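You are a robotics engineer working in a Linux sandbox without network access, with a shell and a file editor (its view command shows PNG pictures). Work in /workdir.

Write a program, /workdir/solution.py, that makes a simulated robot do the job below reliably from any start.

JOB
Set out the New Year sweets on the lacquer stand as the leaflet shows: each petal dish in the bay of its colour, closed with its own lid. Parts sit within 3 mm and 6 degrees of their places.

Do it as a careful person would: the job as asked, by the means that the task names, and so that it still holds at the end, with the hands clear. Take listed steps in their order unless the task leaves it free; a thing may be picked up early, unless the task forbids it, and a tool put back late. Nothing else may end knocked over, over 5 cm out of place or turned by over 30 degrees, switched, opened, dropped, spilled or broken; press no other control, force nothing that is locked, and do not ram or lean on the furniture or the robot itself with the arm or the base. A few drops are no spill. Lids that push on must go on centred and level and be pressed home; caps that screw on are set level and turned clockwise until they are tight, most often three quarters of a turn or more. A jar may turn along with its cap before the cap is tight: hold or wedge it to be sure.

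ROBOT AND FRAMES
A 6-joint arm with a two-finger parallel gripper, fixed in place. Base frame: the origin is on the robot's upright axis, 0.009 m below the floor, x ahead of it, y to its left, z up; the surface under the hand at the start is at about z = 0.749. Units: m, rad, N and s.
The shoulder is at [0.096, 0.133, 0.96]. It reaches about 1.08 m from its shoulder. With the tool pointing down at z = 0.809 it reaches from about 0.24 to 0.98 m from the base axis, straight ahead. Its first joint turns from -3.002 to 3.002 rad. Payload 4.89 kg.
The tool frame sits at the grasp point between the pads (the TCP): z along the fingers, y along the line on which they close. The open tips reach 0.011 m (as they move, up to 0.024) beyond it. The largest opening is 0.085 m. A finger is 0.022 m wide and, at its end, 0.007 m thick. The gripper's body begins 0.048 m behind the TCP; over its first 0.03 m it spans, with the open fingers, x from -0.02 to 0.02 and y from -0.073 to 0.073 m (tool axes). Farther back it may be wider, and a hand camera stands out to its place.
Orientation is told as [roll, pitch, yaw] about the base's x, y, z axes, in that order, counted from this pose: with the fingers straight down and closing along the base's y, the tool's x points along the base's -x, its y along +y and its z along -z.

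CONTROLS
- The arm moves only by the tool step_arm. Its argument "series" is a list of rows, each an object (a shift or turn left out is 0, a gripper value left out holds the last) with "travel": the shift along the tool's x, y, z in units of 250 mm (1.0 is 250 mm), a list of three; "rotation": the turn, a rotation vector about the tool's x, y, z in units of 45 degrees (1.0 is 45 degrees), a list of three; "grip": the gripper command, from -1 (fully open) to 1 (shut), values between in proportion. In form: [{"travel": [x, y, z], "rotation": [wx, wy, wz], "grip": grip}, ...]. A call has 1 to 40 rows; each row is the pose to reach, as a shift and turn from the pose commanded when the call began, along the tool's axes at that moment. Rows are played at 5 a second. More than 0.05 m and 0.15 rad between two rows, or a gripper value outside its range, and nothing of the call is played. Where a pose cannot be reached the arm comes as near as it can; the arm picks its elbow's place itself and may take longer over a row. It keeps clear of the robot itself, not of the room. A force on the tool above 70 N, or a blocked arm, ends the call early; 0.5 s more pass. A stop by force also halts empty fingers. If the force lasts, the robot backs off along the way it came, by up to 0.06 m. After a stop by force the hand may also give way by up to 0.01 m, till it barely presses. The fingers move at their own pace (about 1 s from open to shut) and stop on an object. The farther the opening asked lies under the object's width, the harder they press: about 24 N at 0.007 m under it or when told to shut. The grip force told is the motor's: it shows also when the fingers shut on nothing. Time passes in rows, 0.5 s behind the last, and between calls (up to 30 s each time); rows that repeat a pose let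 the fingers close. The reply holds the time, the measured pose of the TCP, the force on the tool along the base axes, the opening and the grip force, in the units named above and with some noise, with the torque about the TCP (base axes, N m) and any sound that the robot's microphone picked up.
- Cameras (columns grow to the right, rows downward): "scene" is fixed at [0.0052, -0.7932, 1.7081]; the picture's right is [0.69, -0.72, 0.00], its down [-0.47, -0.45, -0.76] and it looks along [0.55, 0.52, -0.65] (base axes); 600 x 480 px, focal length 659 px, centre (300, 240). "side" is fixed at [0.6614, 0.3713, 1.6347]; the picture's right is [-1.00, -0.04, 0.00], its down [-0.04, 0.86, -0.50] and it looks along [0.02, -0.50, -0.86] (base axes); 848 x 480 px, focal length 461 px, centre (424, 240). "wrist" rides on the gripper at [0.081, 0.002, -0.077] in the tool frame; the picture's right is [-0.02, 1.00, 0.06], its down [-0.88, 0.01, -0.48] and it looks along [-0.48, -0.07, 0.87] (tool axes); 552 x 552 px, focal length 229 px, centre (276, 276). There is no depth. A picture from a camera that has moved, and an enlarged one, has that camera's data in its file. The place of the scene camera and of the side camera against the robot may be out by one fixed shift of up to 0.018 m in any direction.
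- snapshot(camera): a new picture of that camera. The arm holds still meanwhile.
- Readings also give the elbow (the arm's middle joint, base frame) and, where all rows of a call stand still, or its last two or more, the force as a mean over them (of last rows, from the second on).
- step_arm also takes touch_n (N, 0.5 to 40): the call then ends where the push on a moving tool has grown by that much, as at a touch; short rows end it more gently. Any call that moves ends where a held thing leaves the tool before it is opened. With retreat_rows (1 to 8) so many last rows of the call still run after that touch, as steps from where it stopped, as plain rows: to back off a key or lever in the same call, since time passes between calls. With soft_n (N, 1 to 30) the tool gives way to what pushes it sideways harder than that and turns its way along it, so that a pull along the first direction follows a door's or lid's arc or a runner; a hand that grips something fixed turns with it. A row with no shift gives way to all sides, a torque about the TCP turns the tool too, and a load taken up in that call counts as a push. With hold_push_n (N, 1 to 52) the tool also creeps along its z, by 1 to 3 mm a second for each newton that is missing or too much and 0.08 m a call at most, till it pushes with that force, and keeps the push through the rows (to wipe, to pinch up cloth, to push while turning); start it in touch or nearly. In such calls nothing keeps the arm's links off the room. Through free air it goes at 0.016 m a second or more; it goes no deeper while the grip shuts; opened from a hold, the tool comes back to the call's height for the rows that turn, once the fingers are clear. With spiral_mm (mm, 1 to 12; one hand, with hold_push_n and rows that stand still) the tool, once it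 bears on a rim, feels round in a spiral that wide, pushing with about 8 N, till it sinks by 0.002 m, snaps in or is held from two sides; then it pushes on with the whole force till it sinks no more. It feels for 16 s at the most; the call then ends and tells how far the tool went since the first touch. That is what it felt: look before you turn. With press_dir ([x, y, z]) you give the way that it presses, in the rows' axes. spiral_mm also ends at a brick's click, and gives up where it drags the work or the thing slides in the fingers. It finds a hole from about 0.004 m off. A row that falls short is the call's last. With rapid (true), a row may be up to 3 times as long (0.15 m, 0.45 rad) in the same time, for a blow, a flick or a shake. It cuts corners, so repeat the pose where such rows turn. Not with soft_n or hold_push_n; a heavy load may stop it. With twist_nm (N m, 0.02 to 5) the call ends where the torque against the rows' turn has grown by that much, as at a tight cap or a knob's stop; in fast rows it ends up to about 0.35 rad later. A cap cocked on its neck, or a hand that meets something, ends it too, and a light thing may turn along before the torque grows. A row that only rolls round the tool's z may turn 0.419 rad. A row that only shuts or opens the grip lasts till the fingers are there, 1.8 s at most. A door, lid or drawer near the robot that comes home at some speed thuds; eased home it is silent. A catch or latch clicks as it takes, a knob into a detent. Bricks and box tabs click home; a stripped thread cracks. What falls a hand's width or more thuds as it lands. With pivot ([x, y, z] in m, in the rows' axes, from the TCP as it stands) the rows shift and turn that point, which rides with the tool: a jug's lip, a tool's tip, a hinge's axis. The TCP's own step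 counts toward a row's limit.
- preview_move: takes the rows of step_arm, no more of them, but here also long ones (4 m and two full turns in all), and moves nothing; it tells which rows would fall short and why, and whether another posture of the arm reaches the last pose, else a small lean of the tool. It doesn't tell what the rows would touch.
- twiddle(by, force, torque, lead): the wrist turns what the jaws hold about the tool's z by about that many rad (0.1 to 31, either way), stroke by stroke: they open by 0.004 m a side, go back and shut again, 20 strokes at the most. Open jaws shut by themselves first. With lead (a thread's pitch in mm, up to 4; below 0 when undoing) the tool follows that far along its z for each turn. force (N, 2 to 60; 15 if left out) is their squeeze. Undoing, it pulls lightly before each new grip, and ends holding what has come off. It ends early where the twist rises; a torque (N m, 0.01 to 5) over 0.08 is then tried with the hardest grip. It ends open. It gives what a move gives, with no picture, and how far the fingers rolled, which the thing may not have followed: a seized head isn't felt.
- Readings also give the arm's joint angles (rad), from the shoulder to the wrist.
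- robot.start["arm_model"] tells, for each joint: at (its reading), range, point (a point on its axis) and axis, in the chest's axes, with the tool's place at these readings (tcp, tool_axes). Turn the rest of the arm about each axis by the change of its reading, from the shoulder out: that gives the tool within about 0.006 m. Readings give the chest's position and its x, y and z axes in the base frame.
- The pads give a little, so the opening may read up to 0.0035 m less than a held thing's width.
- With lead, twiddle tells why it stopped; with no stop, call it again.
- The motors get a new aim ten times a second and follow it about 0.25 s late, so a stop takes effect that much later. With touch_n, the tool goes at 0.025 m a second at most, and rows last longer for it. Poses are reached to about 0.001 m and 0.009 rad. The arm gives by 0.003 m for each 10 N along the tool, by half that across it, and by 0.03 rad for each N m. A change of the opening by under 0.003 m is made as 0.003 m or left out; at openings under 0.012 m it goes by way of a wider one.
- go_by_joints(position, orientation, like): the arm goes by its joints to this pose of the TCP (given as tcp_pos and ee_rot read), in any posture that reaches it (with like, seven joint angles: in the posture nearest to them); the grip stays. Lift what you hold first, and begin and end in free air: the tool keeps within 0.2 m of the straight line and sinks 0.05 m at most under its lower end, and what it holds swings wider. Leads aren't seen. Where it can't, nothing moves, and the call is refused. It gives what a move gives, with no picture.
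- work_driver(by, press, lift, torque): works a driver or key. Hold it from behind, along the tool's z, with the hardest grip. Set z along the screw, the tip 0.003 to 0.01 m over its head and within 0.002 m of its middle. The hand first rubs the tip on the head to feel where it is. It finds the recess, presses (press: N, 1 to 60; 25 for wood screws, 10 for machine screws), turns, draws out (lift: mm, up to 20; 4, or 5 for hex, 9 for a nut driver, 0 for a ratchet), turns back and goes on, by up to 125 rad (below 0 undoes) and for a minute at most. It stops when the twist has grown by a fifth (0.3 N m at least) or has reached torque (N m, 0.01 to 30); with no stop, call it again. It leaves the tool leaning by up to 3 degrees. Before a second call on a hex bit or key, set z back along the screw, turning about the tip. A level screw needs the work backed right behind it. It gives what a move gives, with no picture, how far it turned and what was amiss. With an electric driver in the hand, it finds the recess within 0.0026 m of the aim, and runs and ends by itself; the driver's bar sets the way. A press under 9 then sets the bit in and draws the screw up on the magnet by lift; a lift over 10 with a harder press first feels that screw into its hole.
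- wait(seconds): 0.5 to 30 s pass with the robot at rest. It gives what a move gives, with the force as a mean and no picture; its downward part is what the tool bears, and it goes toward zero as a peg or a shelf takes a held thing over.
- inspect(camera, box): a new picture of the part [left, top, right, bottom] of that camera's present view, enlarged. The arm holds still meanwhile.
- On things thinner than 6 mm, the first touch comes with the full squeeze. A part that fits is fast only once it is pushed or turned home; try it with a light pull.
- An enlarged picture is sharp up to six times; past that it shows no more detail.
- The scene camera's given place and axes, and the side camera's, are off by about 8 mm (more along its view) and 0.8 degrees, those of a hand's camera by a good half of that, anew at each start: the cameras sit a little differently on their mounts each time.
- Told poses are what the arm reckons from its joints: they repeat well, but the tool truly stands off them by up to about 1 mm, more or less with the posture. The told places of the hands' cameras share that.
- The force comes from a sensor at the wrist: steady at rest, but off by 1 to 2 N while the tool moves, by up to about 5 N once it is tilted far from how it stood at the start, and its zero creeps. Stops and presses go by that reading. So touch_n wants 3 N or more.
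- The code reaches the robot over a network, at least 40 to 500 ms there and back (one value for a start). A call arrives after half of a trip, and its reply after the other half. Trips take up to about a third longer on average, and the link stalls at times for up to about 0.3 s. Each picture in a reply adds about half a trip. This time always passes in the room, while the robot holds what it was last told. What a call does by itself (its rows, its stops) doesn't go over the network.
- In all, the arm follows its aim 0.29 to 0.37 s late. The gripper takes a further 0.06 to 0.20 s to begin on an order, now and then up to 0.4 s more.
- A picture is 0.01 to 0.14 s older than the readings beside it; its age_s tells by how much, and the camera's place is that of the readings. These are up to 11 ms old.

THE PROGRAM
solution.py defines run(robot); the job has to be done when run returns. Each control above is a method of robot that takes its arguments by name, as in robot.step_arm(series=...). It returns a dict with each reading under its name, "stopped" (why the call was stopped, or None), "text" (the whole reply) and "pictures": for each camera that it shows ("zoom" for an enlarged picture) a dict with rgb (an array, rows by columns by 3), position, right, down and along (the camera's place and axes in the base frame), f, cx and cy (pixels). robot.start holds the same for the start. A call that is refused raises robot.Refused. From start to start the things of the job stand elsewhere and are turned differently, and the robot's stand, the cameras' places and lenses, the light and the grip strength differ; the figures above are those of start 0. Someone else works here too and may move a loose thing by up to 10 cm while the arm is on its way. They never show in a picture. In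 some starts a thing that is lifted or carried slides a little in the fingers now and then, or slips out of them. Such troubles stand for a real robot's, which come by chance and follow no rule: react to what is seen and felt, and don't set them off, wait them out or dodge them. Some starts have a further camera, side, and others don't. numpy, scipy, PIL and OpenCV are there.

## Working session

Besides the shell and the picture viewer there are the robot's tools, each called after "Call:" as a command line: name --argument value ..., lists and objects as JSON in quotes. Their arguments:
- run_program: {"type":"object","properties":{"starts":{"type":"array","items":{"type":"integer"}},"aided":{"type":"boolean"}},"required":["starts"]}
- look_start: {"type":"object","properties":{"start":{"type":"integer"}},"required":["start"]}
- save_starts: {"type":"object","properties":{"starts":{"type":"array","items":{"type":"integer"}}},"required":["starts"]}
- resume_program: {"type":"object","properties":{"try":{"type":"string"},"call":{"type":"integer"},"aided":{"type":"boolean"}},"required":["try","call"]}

Start 0 reads:
t: 0.0
tcp_pos: [0.5607, 0.0029, 1.0874]
ee_rot: [0.0, 0.0, 0.0]
wrist_force: [0.0, 0.0, 0.0]
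moment: [0.0, 0.0, 0.0]
finger_gap: 0.0853
grip_force: 0.1
joint angles: [-0.265, -0.014, 0.0, 1.726, 1.714, 1.571, -0.265]
elbow: [0.0558, 0.008, 1.3851]
chest position: [0.0, -0.0002, 0.9601]
chest axes: [[1.0, 0.0, 0.0], [0.0, 1.0, 0.0], [0.0, 0.0, 1.0]]
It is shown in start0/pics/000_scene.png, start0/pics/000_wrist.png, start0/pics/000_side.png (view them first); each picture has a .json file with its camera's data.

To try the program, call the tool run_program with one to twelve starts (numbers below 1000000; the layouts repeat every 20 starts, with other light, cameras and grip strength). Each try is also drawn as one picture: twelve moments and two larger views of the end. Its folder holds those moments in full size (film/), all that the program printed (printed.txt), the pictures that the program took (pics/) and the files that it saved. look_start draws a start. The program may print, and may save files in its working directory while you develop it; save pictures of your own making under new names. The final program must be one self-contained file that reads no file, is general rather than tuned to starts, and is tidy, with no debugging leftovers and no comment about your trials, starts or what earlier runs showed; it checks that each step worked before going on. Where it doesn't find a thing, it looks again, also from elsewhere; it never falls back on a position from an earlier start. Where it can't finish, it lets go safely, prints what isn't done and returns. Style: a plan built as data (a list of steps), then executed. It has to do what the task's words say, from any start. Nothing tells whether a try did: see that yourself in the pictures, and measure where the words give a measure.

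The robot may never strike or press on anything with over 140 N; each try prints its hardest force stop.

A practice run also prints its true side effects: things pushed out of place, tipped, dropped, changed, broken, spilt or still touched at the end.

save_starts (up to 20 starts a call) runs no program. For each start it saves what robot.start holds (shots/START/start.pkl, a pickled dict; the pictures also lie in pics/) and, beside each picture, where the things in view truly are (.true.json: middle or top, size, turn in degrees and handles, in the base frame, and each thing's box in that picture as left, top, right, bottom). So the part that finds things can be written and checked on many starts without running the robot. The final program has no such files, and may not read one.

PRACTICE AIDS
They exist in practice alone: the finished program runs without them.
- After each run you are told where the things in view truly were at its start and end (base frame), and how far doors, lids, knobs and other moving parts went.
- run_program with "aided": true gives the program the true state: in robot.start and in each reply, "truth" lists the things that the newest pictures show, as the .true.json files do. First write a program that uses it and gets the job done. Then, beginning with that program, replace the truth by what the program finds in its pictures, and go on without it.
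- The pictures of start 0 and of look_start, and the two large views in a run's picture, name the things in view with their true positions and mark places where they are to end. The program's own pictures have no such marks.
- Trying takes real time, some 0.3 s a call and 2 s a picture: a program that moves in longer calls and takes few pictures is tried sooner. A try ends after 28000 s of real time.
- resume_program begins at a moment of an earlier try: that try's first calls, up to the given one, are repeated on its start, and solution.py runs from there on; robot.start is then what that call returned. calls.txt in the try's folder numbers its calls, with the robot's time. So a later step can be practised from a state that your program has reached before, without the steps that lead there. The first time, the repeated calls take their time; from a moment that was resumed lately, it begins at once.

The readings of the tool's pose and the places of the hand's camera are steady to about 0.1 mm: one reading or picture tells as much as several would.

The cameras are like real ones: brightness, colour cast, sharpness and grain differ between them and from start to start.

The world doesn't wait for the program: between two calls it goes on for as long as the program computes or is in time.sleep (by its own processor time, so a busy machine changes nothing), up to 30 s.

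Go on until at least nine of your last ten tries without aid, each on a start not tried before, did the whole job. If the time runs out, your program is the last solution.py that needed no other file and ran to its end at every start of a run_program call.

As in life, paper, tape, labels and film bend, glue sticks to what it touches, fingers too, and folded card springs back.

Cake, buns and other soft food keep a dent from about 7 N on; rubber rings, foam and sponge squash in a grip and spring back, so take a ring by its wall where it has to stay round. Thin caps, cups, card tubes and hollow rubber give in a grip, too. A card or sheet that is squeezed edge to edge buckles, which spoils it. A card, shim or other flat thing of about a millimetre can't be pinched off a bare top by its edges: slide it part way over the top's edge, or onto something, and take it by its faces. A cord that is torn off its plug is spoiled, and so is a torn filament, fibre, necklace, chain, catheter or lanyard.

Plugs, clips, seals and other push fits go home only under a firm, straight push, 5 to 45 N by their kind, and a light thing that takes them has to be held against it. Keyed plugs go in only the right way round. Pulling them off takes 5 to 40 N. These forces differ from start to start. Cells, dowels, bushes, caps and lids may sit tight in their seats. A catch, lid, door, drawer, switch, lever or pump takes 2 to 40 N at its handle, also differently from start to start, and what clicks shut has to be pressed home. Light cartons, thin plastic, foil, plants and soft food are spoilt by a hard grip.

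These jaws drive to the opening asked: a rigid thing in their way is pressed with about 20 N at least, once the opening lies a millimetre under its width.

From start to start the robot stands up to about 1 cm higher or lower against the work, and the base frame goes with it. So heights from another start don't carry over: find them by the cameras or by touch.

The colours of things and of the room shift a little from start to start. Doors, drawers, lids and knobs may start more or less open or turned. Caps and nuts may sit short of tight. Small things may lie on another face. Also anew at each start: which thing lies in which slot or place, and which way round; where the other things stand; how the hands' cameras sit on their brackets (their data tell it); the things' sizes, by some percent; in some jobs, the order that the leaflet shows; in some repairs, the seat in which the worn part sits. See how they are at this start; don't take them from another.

```bash
cd /workdir; ls -laR . | head -50; for f in start0/pics/*.json; do echo $f; cat $f; echo; done; nproc; free -g; python3 -c "import cv2, scipy, numpy; print(cv2.__version__, scipy.__version__, numpy.__version__)"
```

```text
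.:
total 16
drwxr-xr-x  4 agent agent 4096 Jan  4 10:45 .
drwxr-xr-x 22 root  root  4096 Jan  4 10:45 ..
drwxr-xr-x  2 agent agent 4096 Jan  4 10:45 pics
drwxr-xr-x  3 agent agent 4096 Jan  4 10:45 start0

./pics:
total 8
drwxr-xr-x 2 agent agent 4096 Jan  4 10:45 .
drwxr-xr-x 4 agent agent 4096 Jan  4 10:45 ..

./start0:
total 12
drwxr-xr-x 3 agent agent 4096 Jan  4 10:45 .
drwxr-xr-x 4 agent agent 4096 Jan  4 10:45 ..
drwxr-xr-x 2 agent agent 4096 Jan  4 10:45 pics

./start0/pics:
total 1484
drwxr-xr-x 2 agent agent   4096 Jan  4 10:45 .
drwxr-xr-x 3 agent agent   4096 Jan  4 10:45 ..
-rw-r--r-- 1 agent agent    199 Jan  1  1970 000_scene.json
-rw-r--r-- 1 agent agent 427727 Jan  1  1970 000_scene.png
-rw-r--r-- 1 agent agent    196 Jan  1  1970 000_side.json
-rw-r--r-- 1 agent agent 658497 Jan  1  1970 000_side.png
-rw-r--r-- 1 agent agent    199 Jan  1  1970 000_wrist.json
-rw-r--r-- 1 agent agent 407613 Jan  1  1970 000_wrist.png
start0/pics/000_scene.json
{"position": [0.0052, -0.7932, 1.7081], "right": [0.6896, -0.7242, 0.0], "down": [-0.4701, -0.4477, -0.7607], "along": [0.5509, 0.5245, -0.6492], "f": 659.4, "cx": 300.0, "cy": 240.0, "age_s": 0.081}
start0/pics/000_side.json
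{"position": [0.6614, 0.3713, 1.6347], "right": [-0.999, -0.0448, 0.0], "down": [-0.0387, 0.8641, -0.5018], "along": [0.0225, -0.5013, -0.865], "f": 460.9, "cx": 424.0, "cy": 240.0, "age_s": 0.08}
start0/pics/000_wrist.json
{"position": [0.4801, 0.0054, 1.1631], "right": [0.0247, 0.9977, -0.0636], "down": [0.8772, 0.0089, 0.4801], "along": [0.4796, -0.0676, -0.8748], "f": 228.9, "cx": 276.0, "cy": 276.0, "age_s": 0.051}
2
               total        used        free      shared  buff/cache   available
Mem:               3           0           3           0           0           3
Swap:              0           0           0
4.12.0 1.16.1 2.3.5
```

View /workdir/start0/pics/000_scene.png

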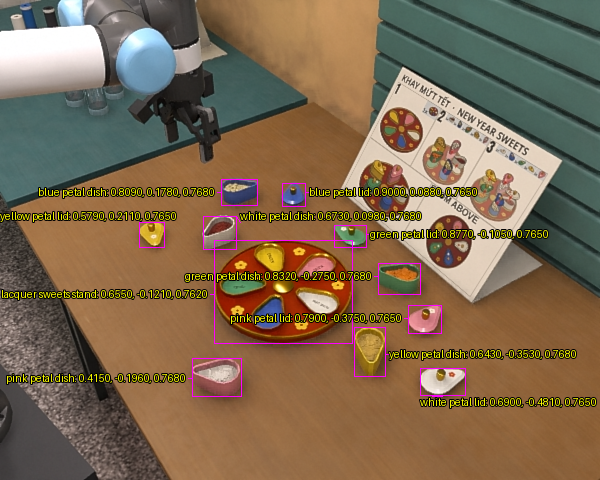

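View /workdir/start0/pics/000_wrist.png

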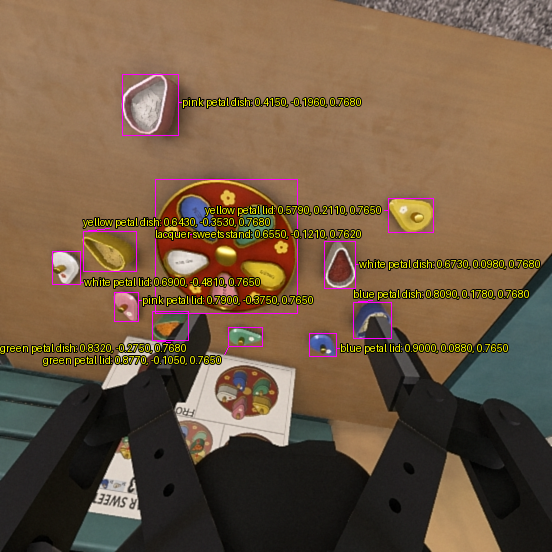

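View /workdir/start0/pics/000_side.png

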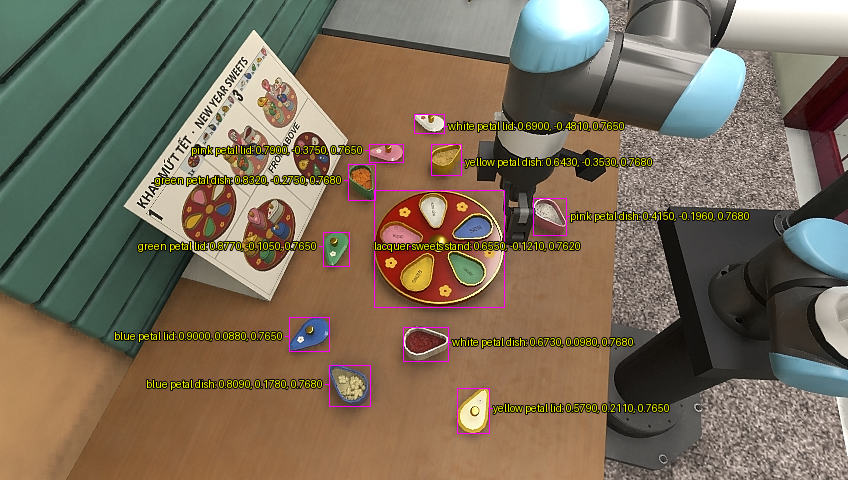

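Call:
save_starts --starts '[0,1,2,3,4,5,6,7,8,9,10,11,12,13,14,15,16,17,18,19]'

```text
shots/0: start.pkl, pics/000_scene.true.json, pics/000_wrist.true.json, pics/000_side.true.json
shots/1: start.pkl, pics/000_scene.true.json, pics/000_wrist.true.json, pics/000_side.true.json
shots/2: start.pkl, pics/000_scene.true.json, pics/000_wrist.true.json, pics/000_side.true.json
shots/3: start.pkl, pics/000_scene.true.json, pics/000_wrist.true.json, pics/000_side.true.json
shots/4: start.pkl, pics/000_scene.true.json, pics/000_wrist.true.json, pics/000_side.true.json
shots/5: start.pkl, pics/000_scene.true.json, pics/000_wrist.true.json, pics/000_side.true.json
shots/6: start.pkl, pics/000_scene.true.json, pics/000_wrist.true.json, pics/000_side.true.json
shots/7: start.pkl, pics/000_scene.true.json, pics/000_wrist.true.json, pics/000_side.true.json
shots/8: start.pkl, pics/000_scene.true.json, pics/000_wrist.true.json, pics/000_side.true.json
shots/9: start.pkl, pics/000_scene.true.json, pics/000_wrist.true.json, pics/000_side.true.json
shots/10: start.pkl, pics/000_scene.true.json, pics/000_wrist.true.json, pics/000_side.true.json
shots/11: start.pkl, pics/000_scene.true.json, pics/000_wrist.true.json, pics/000_side.true.json
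shots/12: start.pkl, pics/000_scene.true.json, pics/000_wrist.true.json, pics/000_side.true.json
shots/13: start.pkl, pics/000_scene.true.json, pics/000_wrist.true.json, pics/000_side.true.json
shots/14: start.pkl, pics/000_scene.true.json, pics/000_wrist.true.json, pics/000_side.true.json
shots/15: start.pkl, pics/000_scene.true.json, pics/000_wrist.true.json, pics/000_side.true.json
shots/16: start.pkl, pics/000_scene.true.json, pics/000_wrist.true.json, pics/000_side.true.json
shots/17: start.pkl, pics/000_scene.true.json, pics/000_wrist.true.json, pics/000_side.true.json
shots/18: start.pkl, pics/000_scene.true.json, pics/000_wrist.true.json, pics/000_side.true.json
shots/19: start.pkl, pics/000_scene.true.json, pics/000_wrist.true.json, pics/000_side.true.json
```

```bash
cd /workdir; ls -R shots/0; cat shots/0/pics/000_scene.true.json; echo; python3 -c "
import pickle
s=pickle.load(open('shots/0/start.pkl','rb'))
for k,v in s.items():
    if k!='pictures': print(k,v)
for k,v in s['pictures'].items():
    print(k,{a:(b if a!='rgb' else b.shape) for a,b in v.items()})
"
```

```text
shots/0:
pics
start.pkl

shots/0/pics:
000_scene.json
000_scene.png
000_scene.true.json
000_side.json
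000_side.png
000_side.true.json
000_wrist.json
000_wrist.png
000_wrist.true.json
{"time_s": 0.0, "things": [{"name": "lacquer sweets stand", "centre": [0.655, -0.121, 0.762], "size": [0.275, 0.274, 0.027], "yaw": -99.0, "tilt": 0, "foot_top_z": [0.749, 0.776], "box": [214, 240, 352, 343]}, {"name": "pink petal dish", "centre": [0.415, -0.196, 0.768], "size": [0.083, 0.054, 0.038], "yaw": -49.0, "tilt": 0, "foot_top_z": [0.749, 0.787], "box": [192, 358, 241, 396]}, {"name": "pink petal lid", "centre": [0.79, -0.375, 0.765], "size": [0.083, 0.054, 0.032], "yaw": -178.0, "tilt": 0, "foot_top_z": [0.749, 0.781], "box": [408, 305, 441, 333]}, {"name": "yellow petal dish", "centre": [0.643, -0.353, 0.768], "size": [0.083, 0.054, 0.038], "yaw": 42.0, "tilt": 0, "foot_top_z": [0.749, 0.787], "box": [354, 327, 385, 376]}, {"name": "yellow petal lid", "centre": [0.579, 0.211, 0.765], "size": [0.083, 0.054, 0.032], "yaw": 62.0, "tilt": 0, "foot_top_z": [0.749, 0.781], "box": [139, 222, 164, 247]}, {"name": "green petal dish", "centre": [0.832, -0.275, 0.768], "size": [0.083, 0.054, 0.038], "yaw": -57.0, "tilt": 0, "foot_top_z": [0.749, 0.787], "box": [378, 263, 420, 294]}, {"name": "green petal lid", "centre": [0.877, -0.105, 0.765], "size": [0.083, 0.054, 0.032], "yaw": -92.0, "tilt": 0, "foot_top_z": [0.749, 0.781], "box": [334, 225, 366, 247]}, {"name": "blue petal dish", "centre": [0.809, 0.178, 0.768], "size": [0.083, 0.054, 0.038], "yaw": 143.0, "tilt": 0, "foot_top_z": [0.749, 0.787], "box": [221, 179, 257, 205]}, {"name": "blue petal lid", "centre": [0.9, 0.088, 0.765], "size": [0.083, 0.054, 0.032], "yaw": -139.0, "tilt": 0, "foot_top_z": [0.749, 0.781], "box": [282, 183, 305, 206]}, {"name": "white petal dish", "centre": [0.673, 0.098, 0.768], "size": [0.083, 0.054, 0.038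], "yaw": 4.0, "tilt": 0, "foot_top_z": [0.749, 0.787], "box": [203, 216, 236, 249]}, {"name": "white petal lid", "centre": [0.69, -0.481, 0.765], "size": [0.083, 0.054, 0.032], "yaw": 153.0, "tilt": 0, "foot_top_z": [0.749, 0.781], "box": [420, 368, 465, 395]}]}
stopped None
text t: 0.0
tcp_pos: [0.5607, 0.0029, 1.0874]
ee_rot: [0.0, 0.0, 0.0]
wrist_force: [0.0, 0.0, 0.0]
moment: [0.0, 0.0, 0.0]
finger_gap: 0.0853
grip_force: 0.1
joint angles: [-0.265, -0.014, 0.0, 1.726, 1.714, 1.571, -0.265]
elbow: [0.0558, 0.008, 1.3851]
chest position: [0.0, -0.0002, 0.9601]
chest axes: [[1.0, 0.0, 0.0], [0.0, 1.0, 0.0], [0.0, 0.0, 1.0]]
t 0.0
tcp_pos [0.5607, 0.0029, 1.0874]
ee_rot [0.0, 0.0, 0.0]
wrist_force [0.0, 0.0, 0.0]
moment [0.0, 0.0, 0.0]
finger_gap 0.0853
grip_force 0.1
joint angles [-0.265, -0.014, 0.0, 1.726, 1.714, 1.571, -0.265]
elbow [0.0558, 0.008, 1.3851]
chest position [0.0, -0.0002, 0.9601]
chest axes [[1.0, 0.0, 0.0], [0.0, 1.0, 0.0], [0.0, 0.0, 1.0]]
arm_model {'at': [-0.26529, -0.01326, 0.0, 1.72665, 1.71391, 1.57062, -0.26616], 'range': [[-2.96706, 2.96706], [-1.65806, 1.95477], [0.0, 0.0], [0.03491, 2.86234], [-1.15192, 4.76475], [-2.96706, 2.96706], [-3.05433, 3.05433]], 'point': [[0.06, 0.0, 0.0], [0.0962, 0.1332, 0.0], [0.0962, 0.1332, 0.0], [0.0564, 0.0082, 0.425], [0.4309, -0.0935, 0.3692], [0.4642, 0.029, 0.3692], [0.5607, 0.0028, 0.2693]], 'axis': [[0.0, 0.0, 1.0], [0.2623, 0.965, 0.0], [0.0, 0.0, 0.0], [0.2623, 0.965, 0.0], [-0.2623, -0.965, 0.0], [-0.965, 0.2623, -0.0005], [0.0005, 0.0001, -1.0]], 'slides': [False, False, False, False, False, False, False], 'tcp': [0.5608, 0.0028, 0.1272], 'tool_axes': [[-1.0, -0.0008, -0.0005], [-0.0008, 1.0, 0.0001], [0.0005, 0.0001, -1.0]]}
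scene {'position': array([ 0.0052, -0.7932,  1.7081]), 'right': array([ 0.6896, -0.7242,  0.    ]), 'down': array([-0.4701, -0.4477, -0.7607]), 'along': array([ 0.5509,  0.5245, -0.6492]), 'f': 659.4, 'cx': 300.0, 'cy': 240.0, 'age_s': 0.081, 'rgb': (480, 600, 3)}
wrist {'position': array([0.4801, 0.0054, 1.1631]), 'right': array([ 0.0247,  0.9977, -0.0636]), 'down': array([0.8772, 0.0089, 0.4801]), 'along': array([ 0.4796, -0.0676, -0.8748]), 'f': 228.9, 'cx': 276.0, 'cy': 276.0, 'age_s': 0.051, 'rgb': (552, 552, 3)}
side {'position': array([0.6614, 0.3713, 1.6347]), 'right': array([-0.999 , -0.0448,  0.    ]), 'down': array([-0.0387,  0.8641, -0.5018]), 'along': array([ 0.0225, -0.5013, -0.865 ]), 'f': 460.9, 'cx': 424.0, 'cy': 240.0, 'age_s': 0.08, 'rgb': (480, 848, 3)}
```

```bash
cd /workdir; cat > tools_truth.py <<'E'
import json,glob,pickle,numpy as np
def truth(s):
    d={}
    for f in glob.glob(f'/workdir/shots/{s}/pics/*.true.json'):
        for t in json.load(open(f))['things']:
            d[t['name']]=t
    return d
if __name__=='__main__':
  for s in range(20):
    st=pickle.load(open(f'shots/{s}/start.pkl','rb'))
    d=truth(s)
    w=st['pictures']['wrist']
    print(s,st['tcp_pos'],st['ee_rot'],list(st['pictures']),w['f'],w['rgb'].shape,np.round(w['position']-st['tcp_pos'],4),w['along'],st['pictures']['scene']['position'],st['pictures']['scene']['f'])
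    for n,t in d.items():
        if 'stand' in n or 'pink' in n or 'petal' not in n: print('   ',n,t['centre'],t['size'],t['yaw'],t['foot_top_z'])
    P=np.array([t['centre'][:2] for n,t in d.items() if 'petal' in n])
    D=np.linalg.norm(P[:,None]-P[None],axis=2)+np.eye(len(P))
    print('   n',len(P),'range',P.min(0),P.max(0),'r',np.linalg.norm(P,axis=1).min().round(3),np.linalg.norm(P,axis=1).max().round(3),'mind',D.min().round(3),'tostand',np.linalg.norm(P-d['lacquer sweets stand']['centre'][:2],axis=1).min().round(3),set(t['tilt'] for t in d.values()))
E
python3 tools_truth.py
python3 -c "
from PIL import Image
for cam,(w,h) in dict(scene=(600,480),wrist=(552,552)).items():
  im=Image.new('RGB',(w*3,h*3))
  for i in range(9):
    im.paste(Image.open(f'shots/{i+1}/pics/000_{cam}.png'),(w*(i%3),h*(i//3)))
  im.save(f'/tmp/m_{cam}.png')
"
```

```text
0 [0.5607, 0.0029, 1.0874] [0.0, 0.0, 0.0] ['scene', 'wrist', 'side'] 228.9 (552, 552, 3) [-0.0806  0.0025  0.0757] [ 0.4796 -0.0676 -0.8748] [ 0.0052 -0.7932  1.7081] 659.4
    lacquer sweets stand [0.655, -0.121, 0.762] [0.275, 0.274, 0.027] -99.0 [0.749, 0.776]
    pink petal dish [0.415, -0.196, 0.768] [0.083, 0.054, 0.038] -49.0 [0.749, 0.787]
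    pink petal lid [0.79, -0.375, 0.765] [0.083, 0.054, 0.032] -178.0 [0.749, 0.781]
   n 10 range [ 0.415 -0.481] [0.9   0.211] r 0.459 0.904 mind 0.108 tostand 0.22 {0}
1 [0.5698, 0.1208, 1.0398] [0.0, 0.002, 0.0] ['scene', 'wrist', 'side'] 229.4 (552, 552, 3) [-0.0766 -0.0042  0.0771] [ 0.4792  0.0297 -0.8772] [-0.3427  0.9172  1.5477] 659.4
    lacquer sweets stand [0.589, 0.361, 0.753] [0.282, 0.28, 0.028] -38.0 [0.739, 0.767]
    pink petal dish [0.4, 0.477, 0.758] [0.085, 0.056, 0.039] 22.0 [0.739, 0.778]
    pink petal lid [0.838, 0.231, 0.756] [0.085, 0.056, 0.033] 112.0 [0.739, 0.772]
   n 10 range [0.235 0.002] [0.838 0.666] r 0.582 0.907 mind 0.111 tostand 0.198 {0}
2 [0.4559, 0.369, 0.9887] [0.0, 0.002, 0.0] ['scene', 'wrist', 'side'] 223.5 (552, 552, 3) [-0.0806 -0.0007  0.0795] [ 0.4151  0.0205 -0.9095] [ 0.2286 -0.6955  1.4827] 602.8
    lacquer sweets stand [0.632, -0.084, 0.75] [0.277, 0.275, 0.027] 92.0 [0.736, 0.763]
    pink petal dish [0.633, 0.146, 0.755] [0.083, 0.055, 0.038] -26.0 [0.736, 0.774]
    pink petal lid [0.539, -0.315, 0.752] [0.083, 0.055, 0.032] -2.0 [0.736, 0.768]
   n 10 range [ 0.539 -0.463] [0.933 0.252] r 0.624 0.943 mind 0.104 tostand 0.23 {0}
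3 [0.5262, 0.1075, 1.0793] [0.0, 0.002, 0.0] ['scene', 'wrist', 'side'] 232.6 (552, 552, 3) [-0.0762  0.0062  0.0772] [ 0.4197  0.0047 -0.9077] [0.003  0.5772 1.5805] 494.5
    lacquer sweets stand [0.609, 0.272, 0.748] [0.249, 0.248, 0.025] -55.0 [0.735, 0.76]
    pink petal dish [0.484, 0.471, 0.753] [0.075, 0.049, 0.034] 34.0 [0.735, 0.77]
    pink petal lid [0.693, 0.001, 0.75] [0.075, 0.049, 0.029] 109.0 [0.735, 0.765]
   n 10 range [ 0.367 -0.088] [0.934 0.694] r 0.675 0.95 mind 0.104 tostand 0.22 {0}
4 [0.3536, 0.2578, 1.0821] [-0.002, 0.0, 0.0] ['scene', 'wrist', 'side'] 263.8 (552, 552, 3) [-0.0796  0.0058  0.0815] [ 0.4897 -0.0492 -0.8705] [ 0.6985 -0.1848  1.6433] 429.2
    lacquer sweets stand [0.504, 0.423, 0.755] [0.275, 0.274, 0.027] -33.0 [0.741, 0.769]
    pink petal dish [0.591, 0.659, 0.76] [0.083, 0.054, 0.038] -52.0 [0.741, 0.779]
    pink petal lid [0.52, 0.751, 0.758] [0.083, 0.054, 0.032] -45.0 [0.741, 0.774]
   n 10 range [0.269 0.046] [0.854 0.751] r 0.574 0.913 mind 0.116 tostand 0.191 {0}
5 [0.1804, 0.4765, 0.9929] [0.0, 0.0, 0.0] ['scene', 'wrist', 'side'] 265.3 (552, 552, 3) [-0.0801 -0.0036  0.0785] [ 0.4356 -0.0435 -0.8991] [ 0.5178 -0.1402  1.6223] 491.8
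    lacquer sweets stand [0.41, 0.394, 0.753] [0.252, 0.251, 0.025] 65.0 [0.74, 0.765]
    pink petal dish [0.671, 0.089, 0.758] [0.076, 0.05, 0.035] -77.0 [0.74, 0.775]
    pink petal lid [0.543, 0.235, 0.755] [0.076, 0.05, 0.029] 72.0 [0.74, 0.77]
   n 10 range [0.2   0.089] [0.814 0.748] r 0.592 0.86 mind 0.08 tostand 0.207 {0}
6 [0.5503, 0.1055, 1.075] [0.0, 0.0, 0.0] ['scene', 'wrist', 'side'] 232.3 (552, 552, 3) [-0.08   -0.0035  0.0782] [ 0.4805 -0.037  -0.8762] [-0.2861  0.7086  1.8347] 659.4
    lacquer sweets stand [0.488, 0.375, 0.743] [0.246, 0.245, 0.024] -50.0 [0.73, 0.755]
    pink petal dish [0.739, 0.206, 0.747] [0.074, 0.049, 0.034] -3.0 [0.73, 0.764]
    pink petal lid [0.278, 0.575, 0.745] [0.074, 0.049, 0.029] -60.0 [0.73, 0.759]
   n 10 range [ 0.235 -0.008] [0.846 0.671] r 0.591 0.926 mind 0.089 tostand 0.228 {0}
7 [0.6159, 0.0074, 1.0625] [0.002, -0.002, 0.0] ['scene', 'wrist', 'side'] 257.8 (552, 552, 3) [-0.0837 -0.0031  0.0797] [ 0.4514 -0.0027 -0.8923] [-0.0825  0.65    1.5645] 517.9
    lacquer sweets stand [0.487, 0.326, 0.76] [0.265, 0.264, 0.026] -78.0 [0.747, 0.774]
    pink petal dish [0.391, 0.515, 0.766] [0.08, 0.052, 0.036] 31.0 [0.747, 0.784]
    pink petal lid [0.271, 0.503, 0.763] [0.08, 0.052, 0.031] -88.0 [0.747, 0.778]
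   n 10 range [ 0.271 -0.055] [0.762 0.748] r 0.499 0.867 mind 0.087 tostand 0.21 {0}
8 [0.5273, 0.19, 0.9778] [0.0, 0.0, 0.0] ['scene', 'wrist', 'side'] 230.7 (552, 552, 3) [-0.0861  0.007   0.0814] [ 0.3643  0.0515 -0.9298] [-0.4814  0.7937  1.6603] 659.4
    lacquer sweets stand [0.503, 0.439, 0.748] [0.255, 0.253, 0.025] -46.0 [0.735, 0.761]
    pink petal dish [0.509, 0.844, 0.753] [0.077, 0.05, 0.035] 98.0 [0.735, 0.77]
    pink petal lid [0.749, 0.53, 0.75] [0.077, 0.05, 0.03] 138.0 [0.735, 0.765]
   n 10 range [0.166 0.184] [0.945 0.844] r 0.498 0.986 mind 0.09 tostand 0.233 {0}
9 [0.4476, -0.2062, 0.9841] [-0.002, 0.0, -0.002] ['scene', 'wrist', 'side'] 250.3 (552, 552, 3) [-0.0785  0.0029  0.073 ] [ 0.4431 -0.0459 -0.8953] [0.285  0.8737 1.412 ] 488.3
    lacquer sweets stand [0.584, 0.087, 0.753] [0.251, 0.25, 0.025] 35.0 [0.741, 0.766]
    pink petal dish [0.531, -0.129, 0.758] [0.076, 0.05, 0.035] -38.0 [0.741, 0.775]
    pink petal lid [0.864, -0.125, 0.755] [0.076, 0.05, 0.029] -1.0 [0.741, 0.77]
   n 10 range [ 0.423 -0.225] [0.864 0.53 ] r 0.473 0.873 mind 0.098 tostand 0.222 {0}
10 [0.5624, 0.2806, 1.0406] [-0.002, -0.002, 0.003] ['scene', 'wrist', 'side'] 232.9 (552, 552, 3) [-0.0805  0.0048  0.0756] [ 0.3963  0.0144 -0.9181] [-0.2827  0.6135  1.5201] 504.6
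    lacquer sweets stand [0.478, 0.449, 0.761] [0.252, 0.251, 0.025] -23.0 [0.748, 0.774]
    pink petal dish [0.791, 0.403, 0.766] [0.076, 0.05, 0.035] 25.0 [0.748, 0.783]
    pink petal lid [0.622, 0.636, 0.763] [0.076, 0.05, 0.029] -69.0 [0.748, 0.778]
   n 10 range [0.114 0.152] [0.791 0.835] r 0.548 0.89 mind 0.082 tostand 0.234 {0}
11 [0.5772, -0.2253, 1.0721] [-0.004, -0.002, 0.0] ['scene', 'wrist', 'side'] 224.9 (552, 552, 3) [-0.0799 -0.0052  0.0763] [ 0.4599 -0.0167 -0.8879] [-0.0111 -0.7417  1.3376] 566.2
    lacquer sweets stand [0.576, -0.231, 0.762] [0.256, 0.255, 0.025] 141.0 [0.749, 0.774]
    pink petal dish [0.686, -0.49, 0.766] [0.077, 0.051, 0.035] 143.0 [0.749, 0.784]
    pink petal lid [0.841, -0.331, 0.764] [0.077, 0.051, 0.03] 73.0 [0.749, 0.779]
   n 10 range [ 0.311 -0.609] [0.91  0.077] r 0.559 0.925 mind 0.098 tostand 0.23 {0}
12 [0.6124, 0.0456, 1.006] [0.0, -0.002, 0.0] ['scene', 'wrist', 'side'] 248.6 (552, 552, 3) [-0.0845  0.005   0.0773] [ 0.3941  0.0056 -0.919 ] [-0.3703  0.5269  1.5027] 503.3
    lacquer sweets stand [0.46, 0.547, 0.743] [0.251, 0.249, 0.025] -50.0 [0.731, 0.756]
    pink petal dish [0.196, 0.562, 0.748] [0.075, 0.049, 0.034] -161.0 [0.731, 0.765]
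    pink petal lid [0.823, 0.422, 0.745] [0.075, 0.049, 0.029] 32.0 [0.731, 0.76]
   n 10 range [0.061 0.203] [0.823 0.846] r 0.506 0.925 mind 0.119 tostand 0.206 {0}
13 [0.5373, 0.1585, 1.0143] [0.004, 0.0, 0.0] ['scene', 'wrist', 'side'] 245.7 (552, 552, 3) [-0.077  -0.0016  0.0792] [ 0.4035  0.06   -0.913 ] [-0.1644  0.6278  1.6672] 473.7
    lacquer sweets stand [0.393, 0.498, 0.761] [0.28, 0.279, 0.028] -43.0 [0.747, 0.775]
    pink petal dish [0.698, 0.244, 0.767] [0.084, 0.055, 0.039] 23.0 [0.747, 0.786]
    pink petal lid [0.12, 0.728, 0.764] [0.084, 0.055, 0.033] 160.0 [0.747, 0.78]
   n 10 range [0.037 0.129] [0.73 0.76] r 0.559 0.864 mind 0.114 tostand 0.233 {0}
14 [0.539, -0.0827, 1.0022] [0.0, 0.0, 0.0] ['scene', 'wrist', 'side'] 222.8 (552, 552, 3) [-0.0808 -0.0037  0.0793] [ 0.4652 -0.0081 -0.8851] [ 0.3251 -0.7817  1.3919] 605.7
    lacquer sweets stand [0.625, -0.089, 0.744] [0.246, 0.245, 0.024] -86.0 [0.732, 0.756]
    pink petal dish [0.384, 0.103, 0.749] [0.074, 0.049, 0.034] 142.0 [0.732, 0.766]
    pink petal lid [0.754, 0.131, 0.746] [0.074, 0.049, 0.029] -115.0 [0.732, 0.761]
   n 10 range [ 0.384 -0.439] [0.821 0.342] r 0.398 0.857 mind 0.081 tostand 0.216 {0}
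15 [0.265, 0.3785, 0.9978] [0.0, 0.0, 0.0] ['scene', 'wrist', 'side'] 260.3 (552, 552, 3) [-0.0785 -0.0001  0.0804] [ 0.382   0.0386 -0.9234] [ 0.6799 -0.1386  1.5707] 507.7
    lacquer sweets stand [0.424, 0.494, 0.759] [0.244, 0.243, 0.024] -35.0 [0.746, 0.771]
    pink petal dish [0.245, 0.656, 0.763] [0.073, 0.048, 0.034] -143.0 [0.746, 0.78]
    pink petal lid [0.672, 0.476, 0.761] [0.073, 0.048, 0.028] 145.0 [0.746, 0.775]
   n 10 range [0.079 0.221] [0.836 0.774] r 0.453 0.924 mind 0.105 tostand 0.204 {0}
16 [0.2254, 0.4161, 1.008] [0.0, 0.0, 0.0] ['scene', 'wrist', 'side'] 264.6 (552, 552, 3) [-0.0767  0.0023  0.0791] [ 0.3846  0.0268 -0.9227] [ 0.5121 -0.7031  1.5634] 659.4
    lacquer sweets stand [0.429, 0.414, 0.755] [0.282, 0.281, 0.028] -56.0 [0.741, 0.769]
    pink petal dish [0.278, 0.608, 0.76] [0.085, 0.056, 0.039] 34.0 [0.741, 0.78]
    pink petal lid [0.367, 0.737, 0.757] [0.085, 0.056, 0.033] -91.0 [0.741, 0.774]
   n 10 range [0.16  0.115] [0.805 0.737] r 0.503 0.836 mind 0.131 tostand 0.238 {0}
17 [0.4381, -0.1019, 0.9901] [0.0, 0.0, 0.0] ['scene', 'wrist', 'side'] 233.6 (552, 552, 3) [-0.0824 -0.0001  0.0786] [ 0.4384 -0.0405 -0.8979] [0.0986 0.6765 1.5365] 471.6
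    lacquer sweets stand [0.573, 0.078, 0.758] [0.243, 0.242, 0.024] -35.0 [0.746, 0.77]
    pink petal dish [0.746, 0.44, 0.763] [0.073, 0.048, 0.033] 29.0 [0.746, 0.779]
    pink petal lid [0.458, 0.32, 0.76] [0.073, 0.048, 0.028] -38.0 [0.746, 0.774]
   n 10 range [ 0.39  -0.277] [0.892 0.48 ] r 0.542 0.902 mind 0.1 tostand 0.22 {0}
18 [0.3794, 0.397, 1.0167] [0.0, 0.0, 0.0] ['scene', 'wrist', 'side'] 267.3 (552, 552, 3) [-0.0819  0.0008  0.0811] [ 0.46    0.0417 -0.887 ] [ 0.5245 -0.9193  1.9642] 659.4
    lacquer sweets stand [0.474, 0.372, 0.747] [0.252, 0.251, 0.025] -70.0 [0.734, 0.759]
    pink petal dish [0.529, -0.062, 0.751] [0.076, 0.05, 0.035] 148.0 [0.734, 0.769]
    pink petal lid [0.246, 0.681, 0.749] [0.076, 0.05, 0.029] 46.0 [0.734, 0.763]
   n 10 range [ 0.226 -0.062] [0.793 0.746] r 0.514 0.887 mind 0.14 tostand 0.212 {0}
19 [0.3095, -0.5446, 1.0664] [0.0, 0.0, 0.0] ['scene', 'wrist', 'side'] 264.6 (552, 552, 3) [-0.0767  0.0066  0.0754] [ 0.4683 -0.0594 -0.8816] [ 0.3561 -0.8598  1.4504] 510.1
    lacquer sweets stand [0.621, -0.056, 0.757] [0.257, 0.256, 0.026] -136.0 [0.744, 0.77]
    pink petal dish [0.867, 0.016, 0.762] [0.077, 0.051, 0.035] -94.0 [0.744, 0.78]
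    pink petal lid [0.396, -0.306, 0.759] [0.077, 0.051, 0.03] -53.0 [0.744, 0.774]
   n 10 range [ 0.396 -0.442] [0.867 0.293] r 0.5 0.92 mind 0.093 tostand 0.248 {0}
```

View /tmp/m_scene.png

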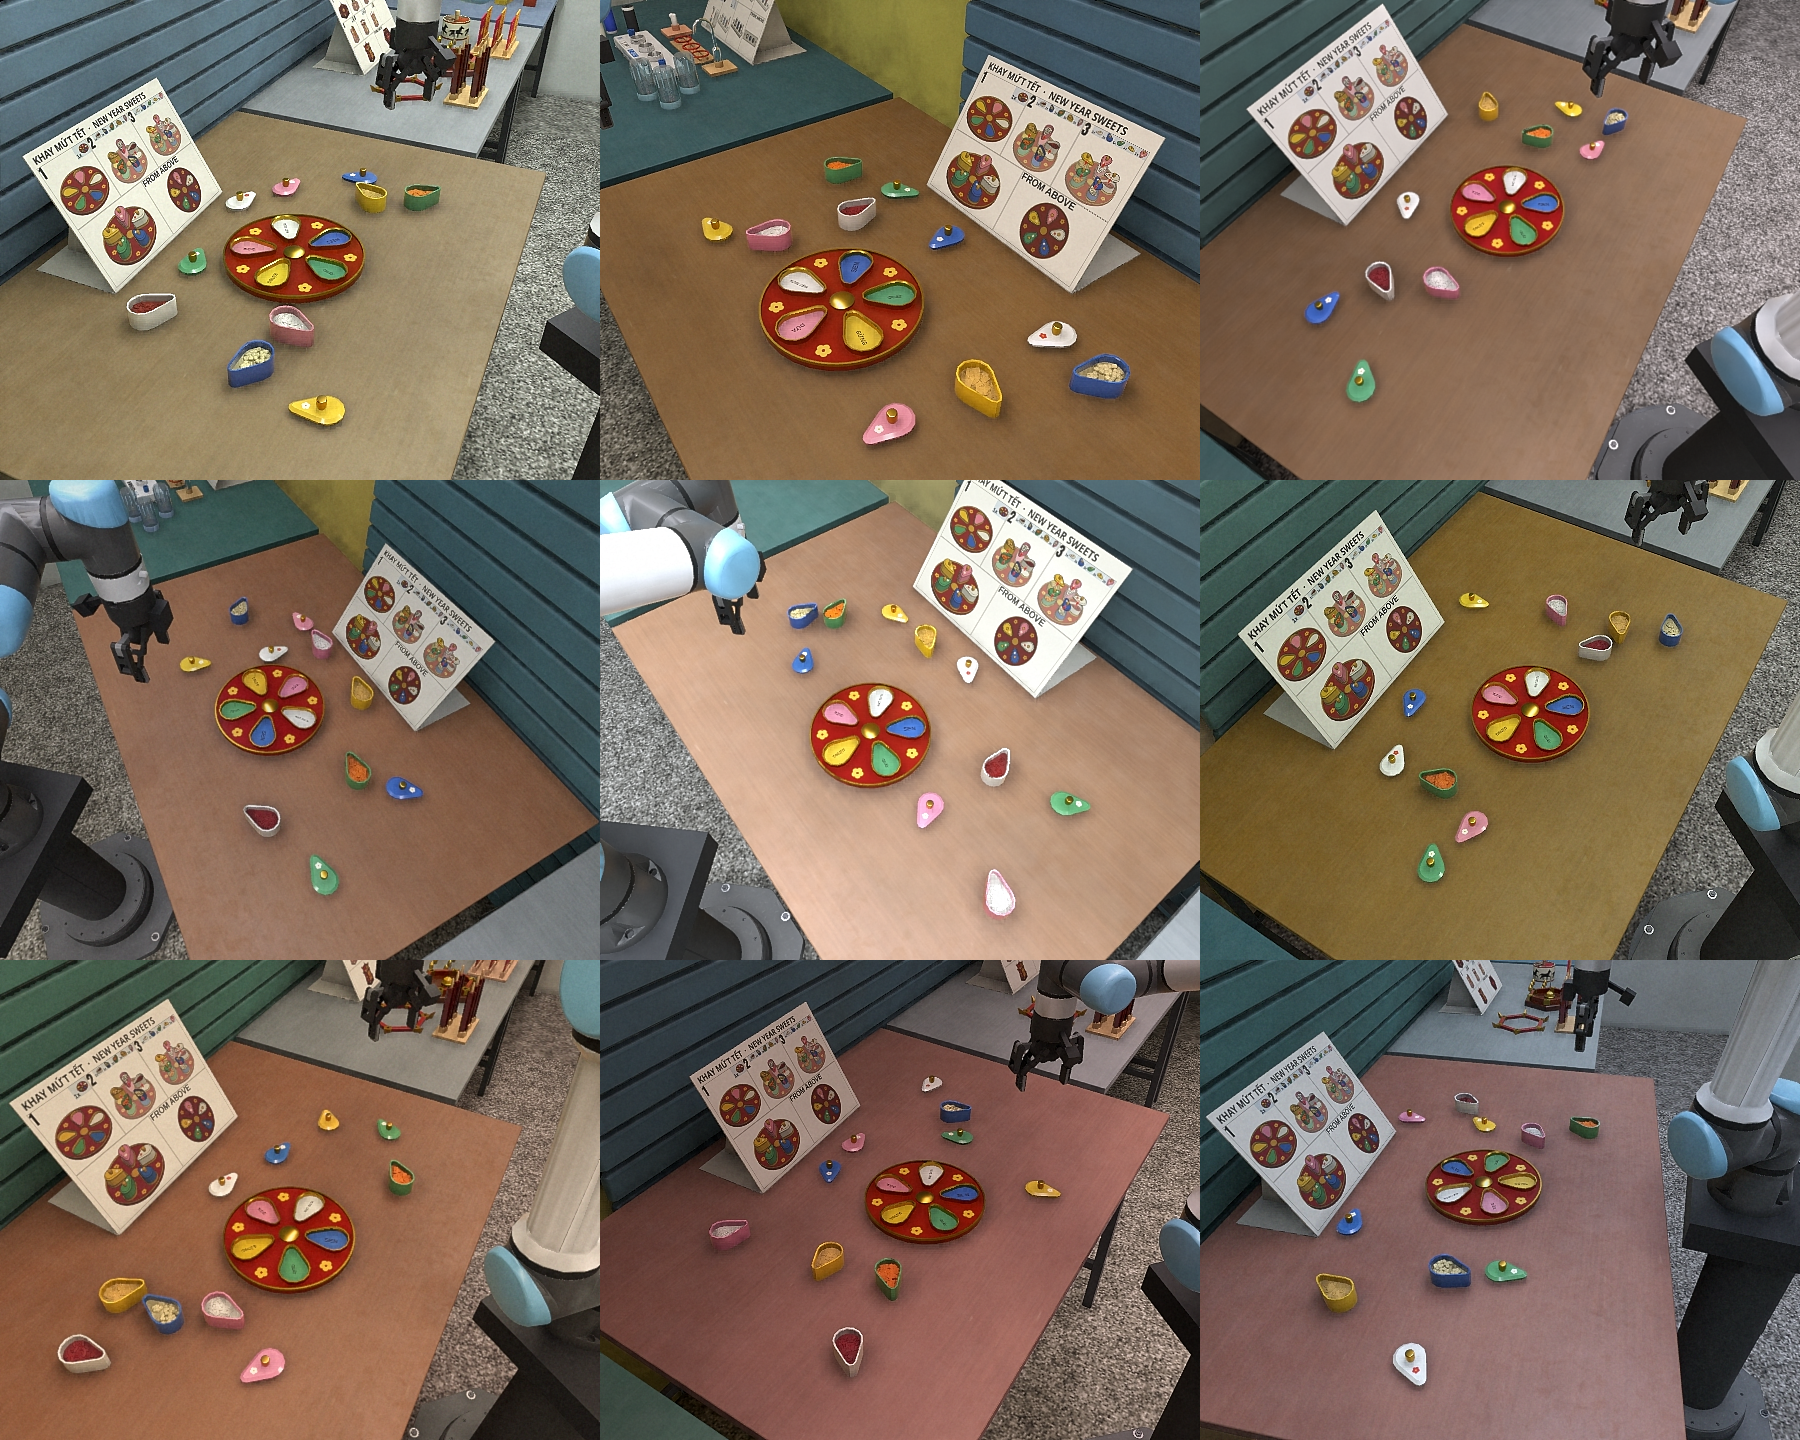

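```bash
cd /workdir; mkdir -p dev; cat > dev/base.py <<'E'
import pickle, json, time
import numpy as np, cv2
from scipy.spatial.transform import Rotation as Rot
DOWN=np.diag([-1.,1.,-1.])
def rot_of(ee): return Rot.from_euler('xyz',ee).as_matrix()@DOWN
class Arm:
    def __init__(s,robot):
        s.r=robot; s.p=np.array(robot.start['tcp_pos']); s.R=rot_of(robot.start['ee_rot']); s.last=robot.start
    def move(s,p,R=None,step=0.045,ang=0.14,grip=None,**kw):
        p=np.array(p,float); R=s.R if R is None else R
        d=s.R.T@(p-s.p); w=Rot.from_matrix(s.R.T@R).as_rotvec()
        n=int(max(1,np.ceil(np.linalg.norm(d)/step),np.ceil(np.linalg.norm(w)/ang)))
        rows=[dict(travel=list(d*k/n/0.25),rotation=list(w*k/n/(np.pi/4))) for k in range(1,n+1)]
        if grip is not None:
            for r in rows: r['grip']=grip
        s.last=s.r.step_arm(series=rows,**kw); s.p=p; s.R=R
        return s.last
E
cat dev/base.py > solution.py; cat >> solution.py <<'E'
def run(robot):
    a=Arm(robot); T={t['name']:t for t in robot.start['truth']} if isinstance(robot.start['truth'],list) else None
    print(robot.start['truth'])
    out={}
    r=robot.inspect(camera='scene',box=[340,60,570,305]); out['leaf']=r['pictures']; print(r['text'])
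    r=robot.inspect(camera='scene',box=[410,95,540,225]); out['leaf2']=r['pictures']
    r=robot.inspect(camera='scene',box=[205,225,365,353]); out['st']=r['pictures']
    r=robot.inspect(camera='scene',box=[345,300,475,404]); out['pt']=r['pictures']
    r=a.move([0.66,-0.121,0.95]); print(r['text'],list(r['pictures']),r.keys())
    r=robot.snapshot(camera='wrist'); out['w1']=r['pictures']; print(r['text'])
    r=a.move([0.69,-0.121,0.86]); print(r['text'])
    r=robot.snapshot(camera='wrist'); out['w2']=r['pictures']
    r=robot.inspect(camera='wrist',box=[126,50,426,350]); out['w3']=r['pictures']; print(r['text'])
    r=robot.inspect(camera='wrist',box=[176,80,276,180]); out['w4']=r['pictures']
    r=a.move([0.71,0.098,0.84]); print(r['text'])
    r=robot.inspect(camera='wrist',box=[176,120,376,320]); out['w5']=r['pictures']
    r=a.move([0.61,0.211,0.84]); print(r['text'])
    r=robot.inspect(camera='wrist',box=[176,120,376,320]); out['w6']=r['pictures']
    r=a.move([0.50,0.211,0.78]); print(r['text'])
    r=robot.inspect(camera='wrist',box=[196,300,376,480]); out['w7']=r['pictures']
    pickle.dump(out,open('out.pkl','wb'))
E
```

```text
(no output)
```

Call:
run_program --starts '[0]' --aided true

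```text
start 0: the program ran to its end; ended at 9 s after 16 calls; force stops 0; side effects: none; picture: runs/002_start0/film.png
truly, at the start (base frame, m): lacquer sweets stand middle [0.655, -0.121, 0.762], turned -99.0 degrees; pink petal dish middle [0.415, -0.196, 0.768], turned -49.0 degrees; pink petal lid middle [0.79, -0.375, 0.765], turned -178.0 degrees; yellow petal dish middle [0.643, -0.353, 0.768], turned 42.0 degrees; yellow petal lid middle [0.579, 0.211, 0.765], turned 62.0 degrees; green petal dish middle [0.832, -0.275, 0.768], turned -57.0 degrees; green petal lid middle [0.877, -0.105, 0.765], turned -92.0 degrees; blue petal dish middle [0.809, 0.178, 0.768], turned 143.0 degrees; blue petal lid middle [0.9, 0.088, 0.765], turned -139.0 degrees; white petal dish middle [0.673, 0.098, 0.768], turned 4.0 degrees; white petal lid middle [0.69, -0.481, 0.765], turned 153.0 degrees
truly, at the end (base frame, m): lacquer sweets stand middle [0.655, -0.121, 0.762], turned -99.0 degrees; pink petal dish middle [0.415, -0.196, 0.768], turned -49.0 degrees; pink petal lid middle [0.79, -0.375, 0.765], turned -178.0 degrees; yellow petal dish middle [0.643, -0.353, 0.768], turned 42.0 degrees; yellow petal lid middle [0.579, 0.211, 0.765], turned 62.0 degrees; green petal dish middle [0.832, -0.275, 0.768], turned -57.0 degrees; green petal lid middle [0.877, -0.105, 0.765], turned -92.0 degrees; blue petal dish middle [0.809, 0.178, 0.768], turned 143.0 degrees; blue petal lid middle [0.9, 0.088, 0.765], turned -139.0 degrees; white petal dish middle [0.673, 0.098, 0.768], turned 4.0 degrees; white petal lid middle [0.69, -0.481, 0.765], turned 153.0 degrees
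, 0.032], 'yaw': 153.0, 'tilt': 0, 'foot_top_z': [0.749, 0.781]}]
1.96 times; it has an f, cx and cy of its own
t: 2.1
tcp_pos: [0.6601, -0.1208, 0.9496]
ee_rot: [0.002, 0.002, 0.0]
wrist_force: [-0.1, 0.0, -0.2]
moment: [0.02, 0.01, 0.01]
finger_gap: 0.0853
grip_force: 0.0
joint angles: [-0.421, 0.344, 0.0, 1.67, 2.011, 1.569, -0.421]
elbow: [0.1939, -0.0519, 1.3601]
joints allow a turn about the tool's z of: [3.491, -2.618]
chest position: [0.0, -0.0003, 0.9601]
chest axes: [[1.0, -0.0001, 0.0], [0.0001, 1.0, 0.0], [0.0, 0.0, 1.0]] [] dict_keys(['stopped', 'text', 't', 'tcp_pos', 'ee_rot', 'wrist_force', 'moment', 'finger_gap', 'grip_force', 'joint angles', 'elbow', "joints allow a turn about the tool's z of", 'chest position', 'chest axes', 'truth', 'pictures'])
taken
t: 3.5
tcp_pos: [0.691, -0.1208, 0.86]
ee_rot: [0.0, 0.0, 0.0]
wrist_force: [-0.1, 0.0, 0.6]
moment: [0.02, 0.01, 0.03]
finger_gap: 0.0853
grip_force: 0.1
joint angles: [-0.4, 0.515, 0.0, 1.676, 2.19, 1.571, -0.4]
elbow: [0.2559, -0.0751, 1.3301]
joints allow a turn about the tool's z of: [3.316, -2.618]
chest position: [0.0, -0.0002, 0.9601]
chest axes: [[1.0, 0.0, 0.0], [0.0, 1.0, 0.0], [0.0, 0.0, 1.0]]
1.84 times; it has an f, cx and cy of its own
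t: 5.5
tcp_pos: [0.7101, 0.0986, 0.8403]
ee_rot: [-0.002, 0.0, 0.0]
wrist_force: [0.0, -0.8, -0.4]
moment: [0.14, 0.03, 0.0]
finger_gap: 0.0853
grip_force: 0.1
joint angles: [-0.054, 0.572, 0.0, 1.642, 2.215, 1.573, -0.054]
elbow: [0.29, -0.0051, 1.3172]
joints allow a turn about the tool's z of: [2.967, -2.967]
chest position: [0.0, -0.0002, 0.9601]
chest axes: [[1.0, 0.0001, 0.0], [-0.0001, 1.0, 0.0], [0.0, 0.0, 1.0]]
t: 7.1
tcp_pos: [0.6101, 0.2109, 0.8397]
ee_rot: [-0.002, -0.002, 0.0]
wrist_force: [0.3, -0.3, 0.5]
moment: [0.05, 0.05, 0.0]
finger_gap: 0.0853
grip_force: 0.1
joint angles: [0.138, 0.443, 0.0, 1.861, 2.306, 1.573, 0.136]
elbow: [0.2392, 0.032, 1.344]
joints allow a turn about the tool's z of: [2.793, -3.142]
chest position: [0.0, -0.0002, 0.9601]
chest axes: [[1.0, 0.0001, 0.0], [-0.0001, 1.0, 0.0], [0.0, 0.0, 1.0]]
t: 8.6
tcp_pos: [0.5001, 0.2112, 0.7799]
ee_rot: [0.0, -0.004, 0.0]
wrist_force: [0.5, -0.6, 0.1]
moment: [0.12, 0.11, 0.02]
finger_gap: 0.0853
grip_force: 0.0
joint angles: [0.169, 0.386, 0.0, 2.194, 2.583, 1.571, 0.169]
elbow: [0.2171, 0.0341, 1.3541]
joints allow a turn about the tool's z of: [2.793, -3.142]
chest position: [0.0, -0.0002, 0.9601]
chest axes: [[1.0, 0.0, 0.0], [0.0, 1.0, 0.0], [0.0, 0.0, 1.0]]
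```

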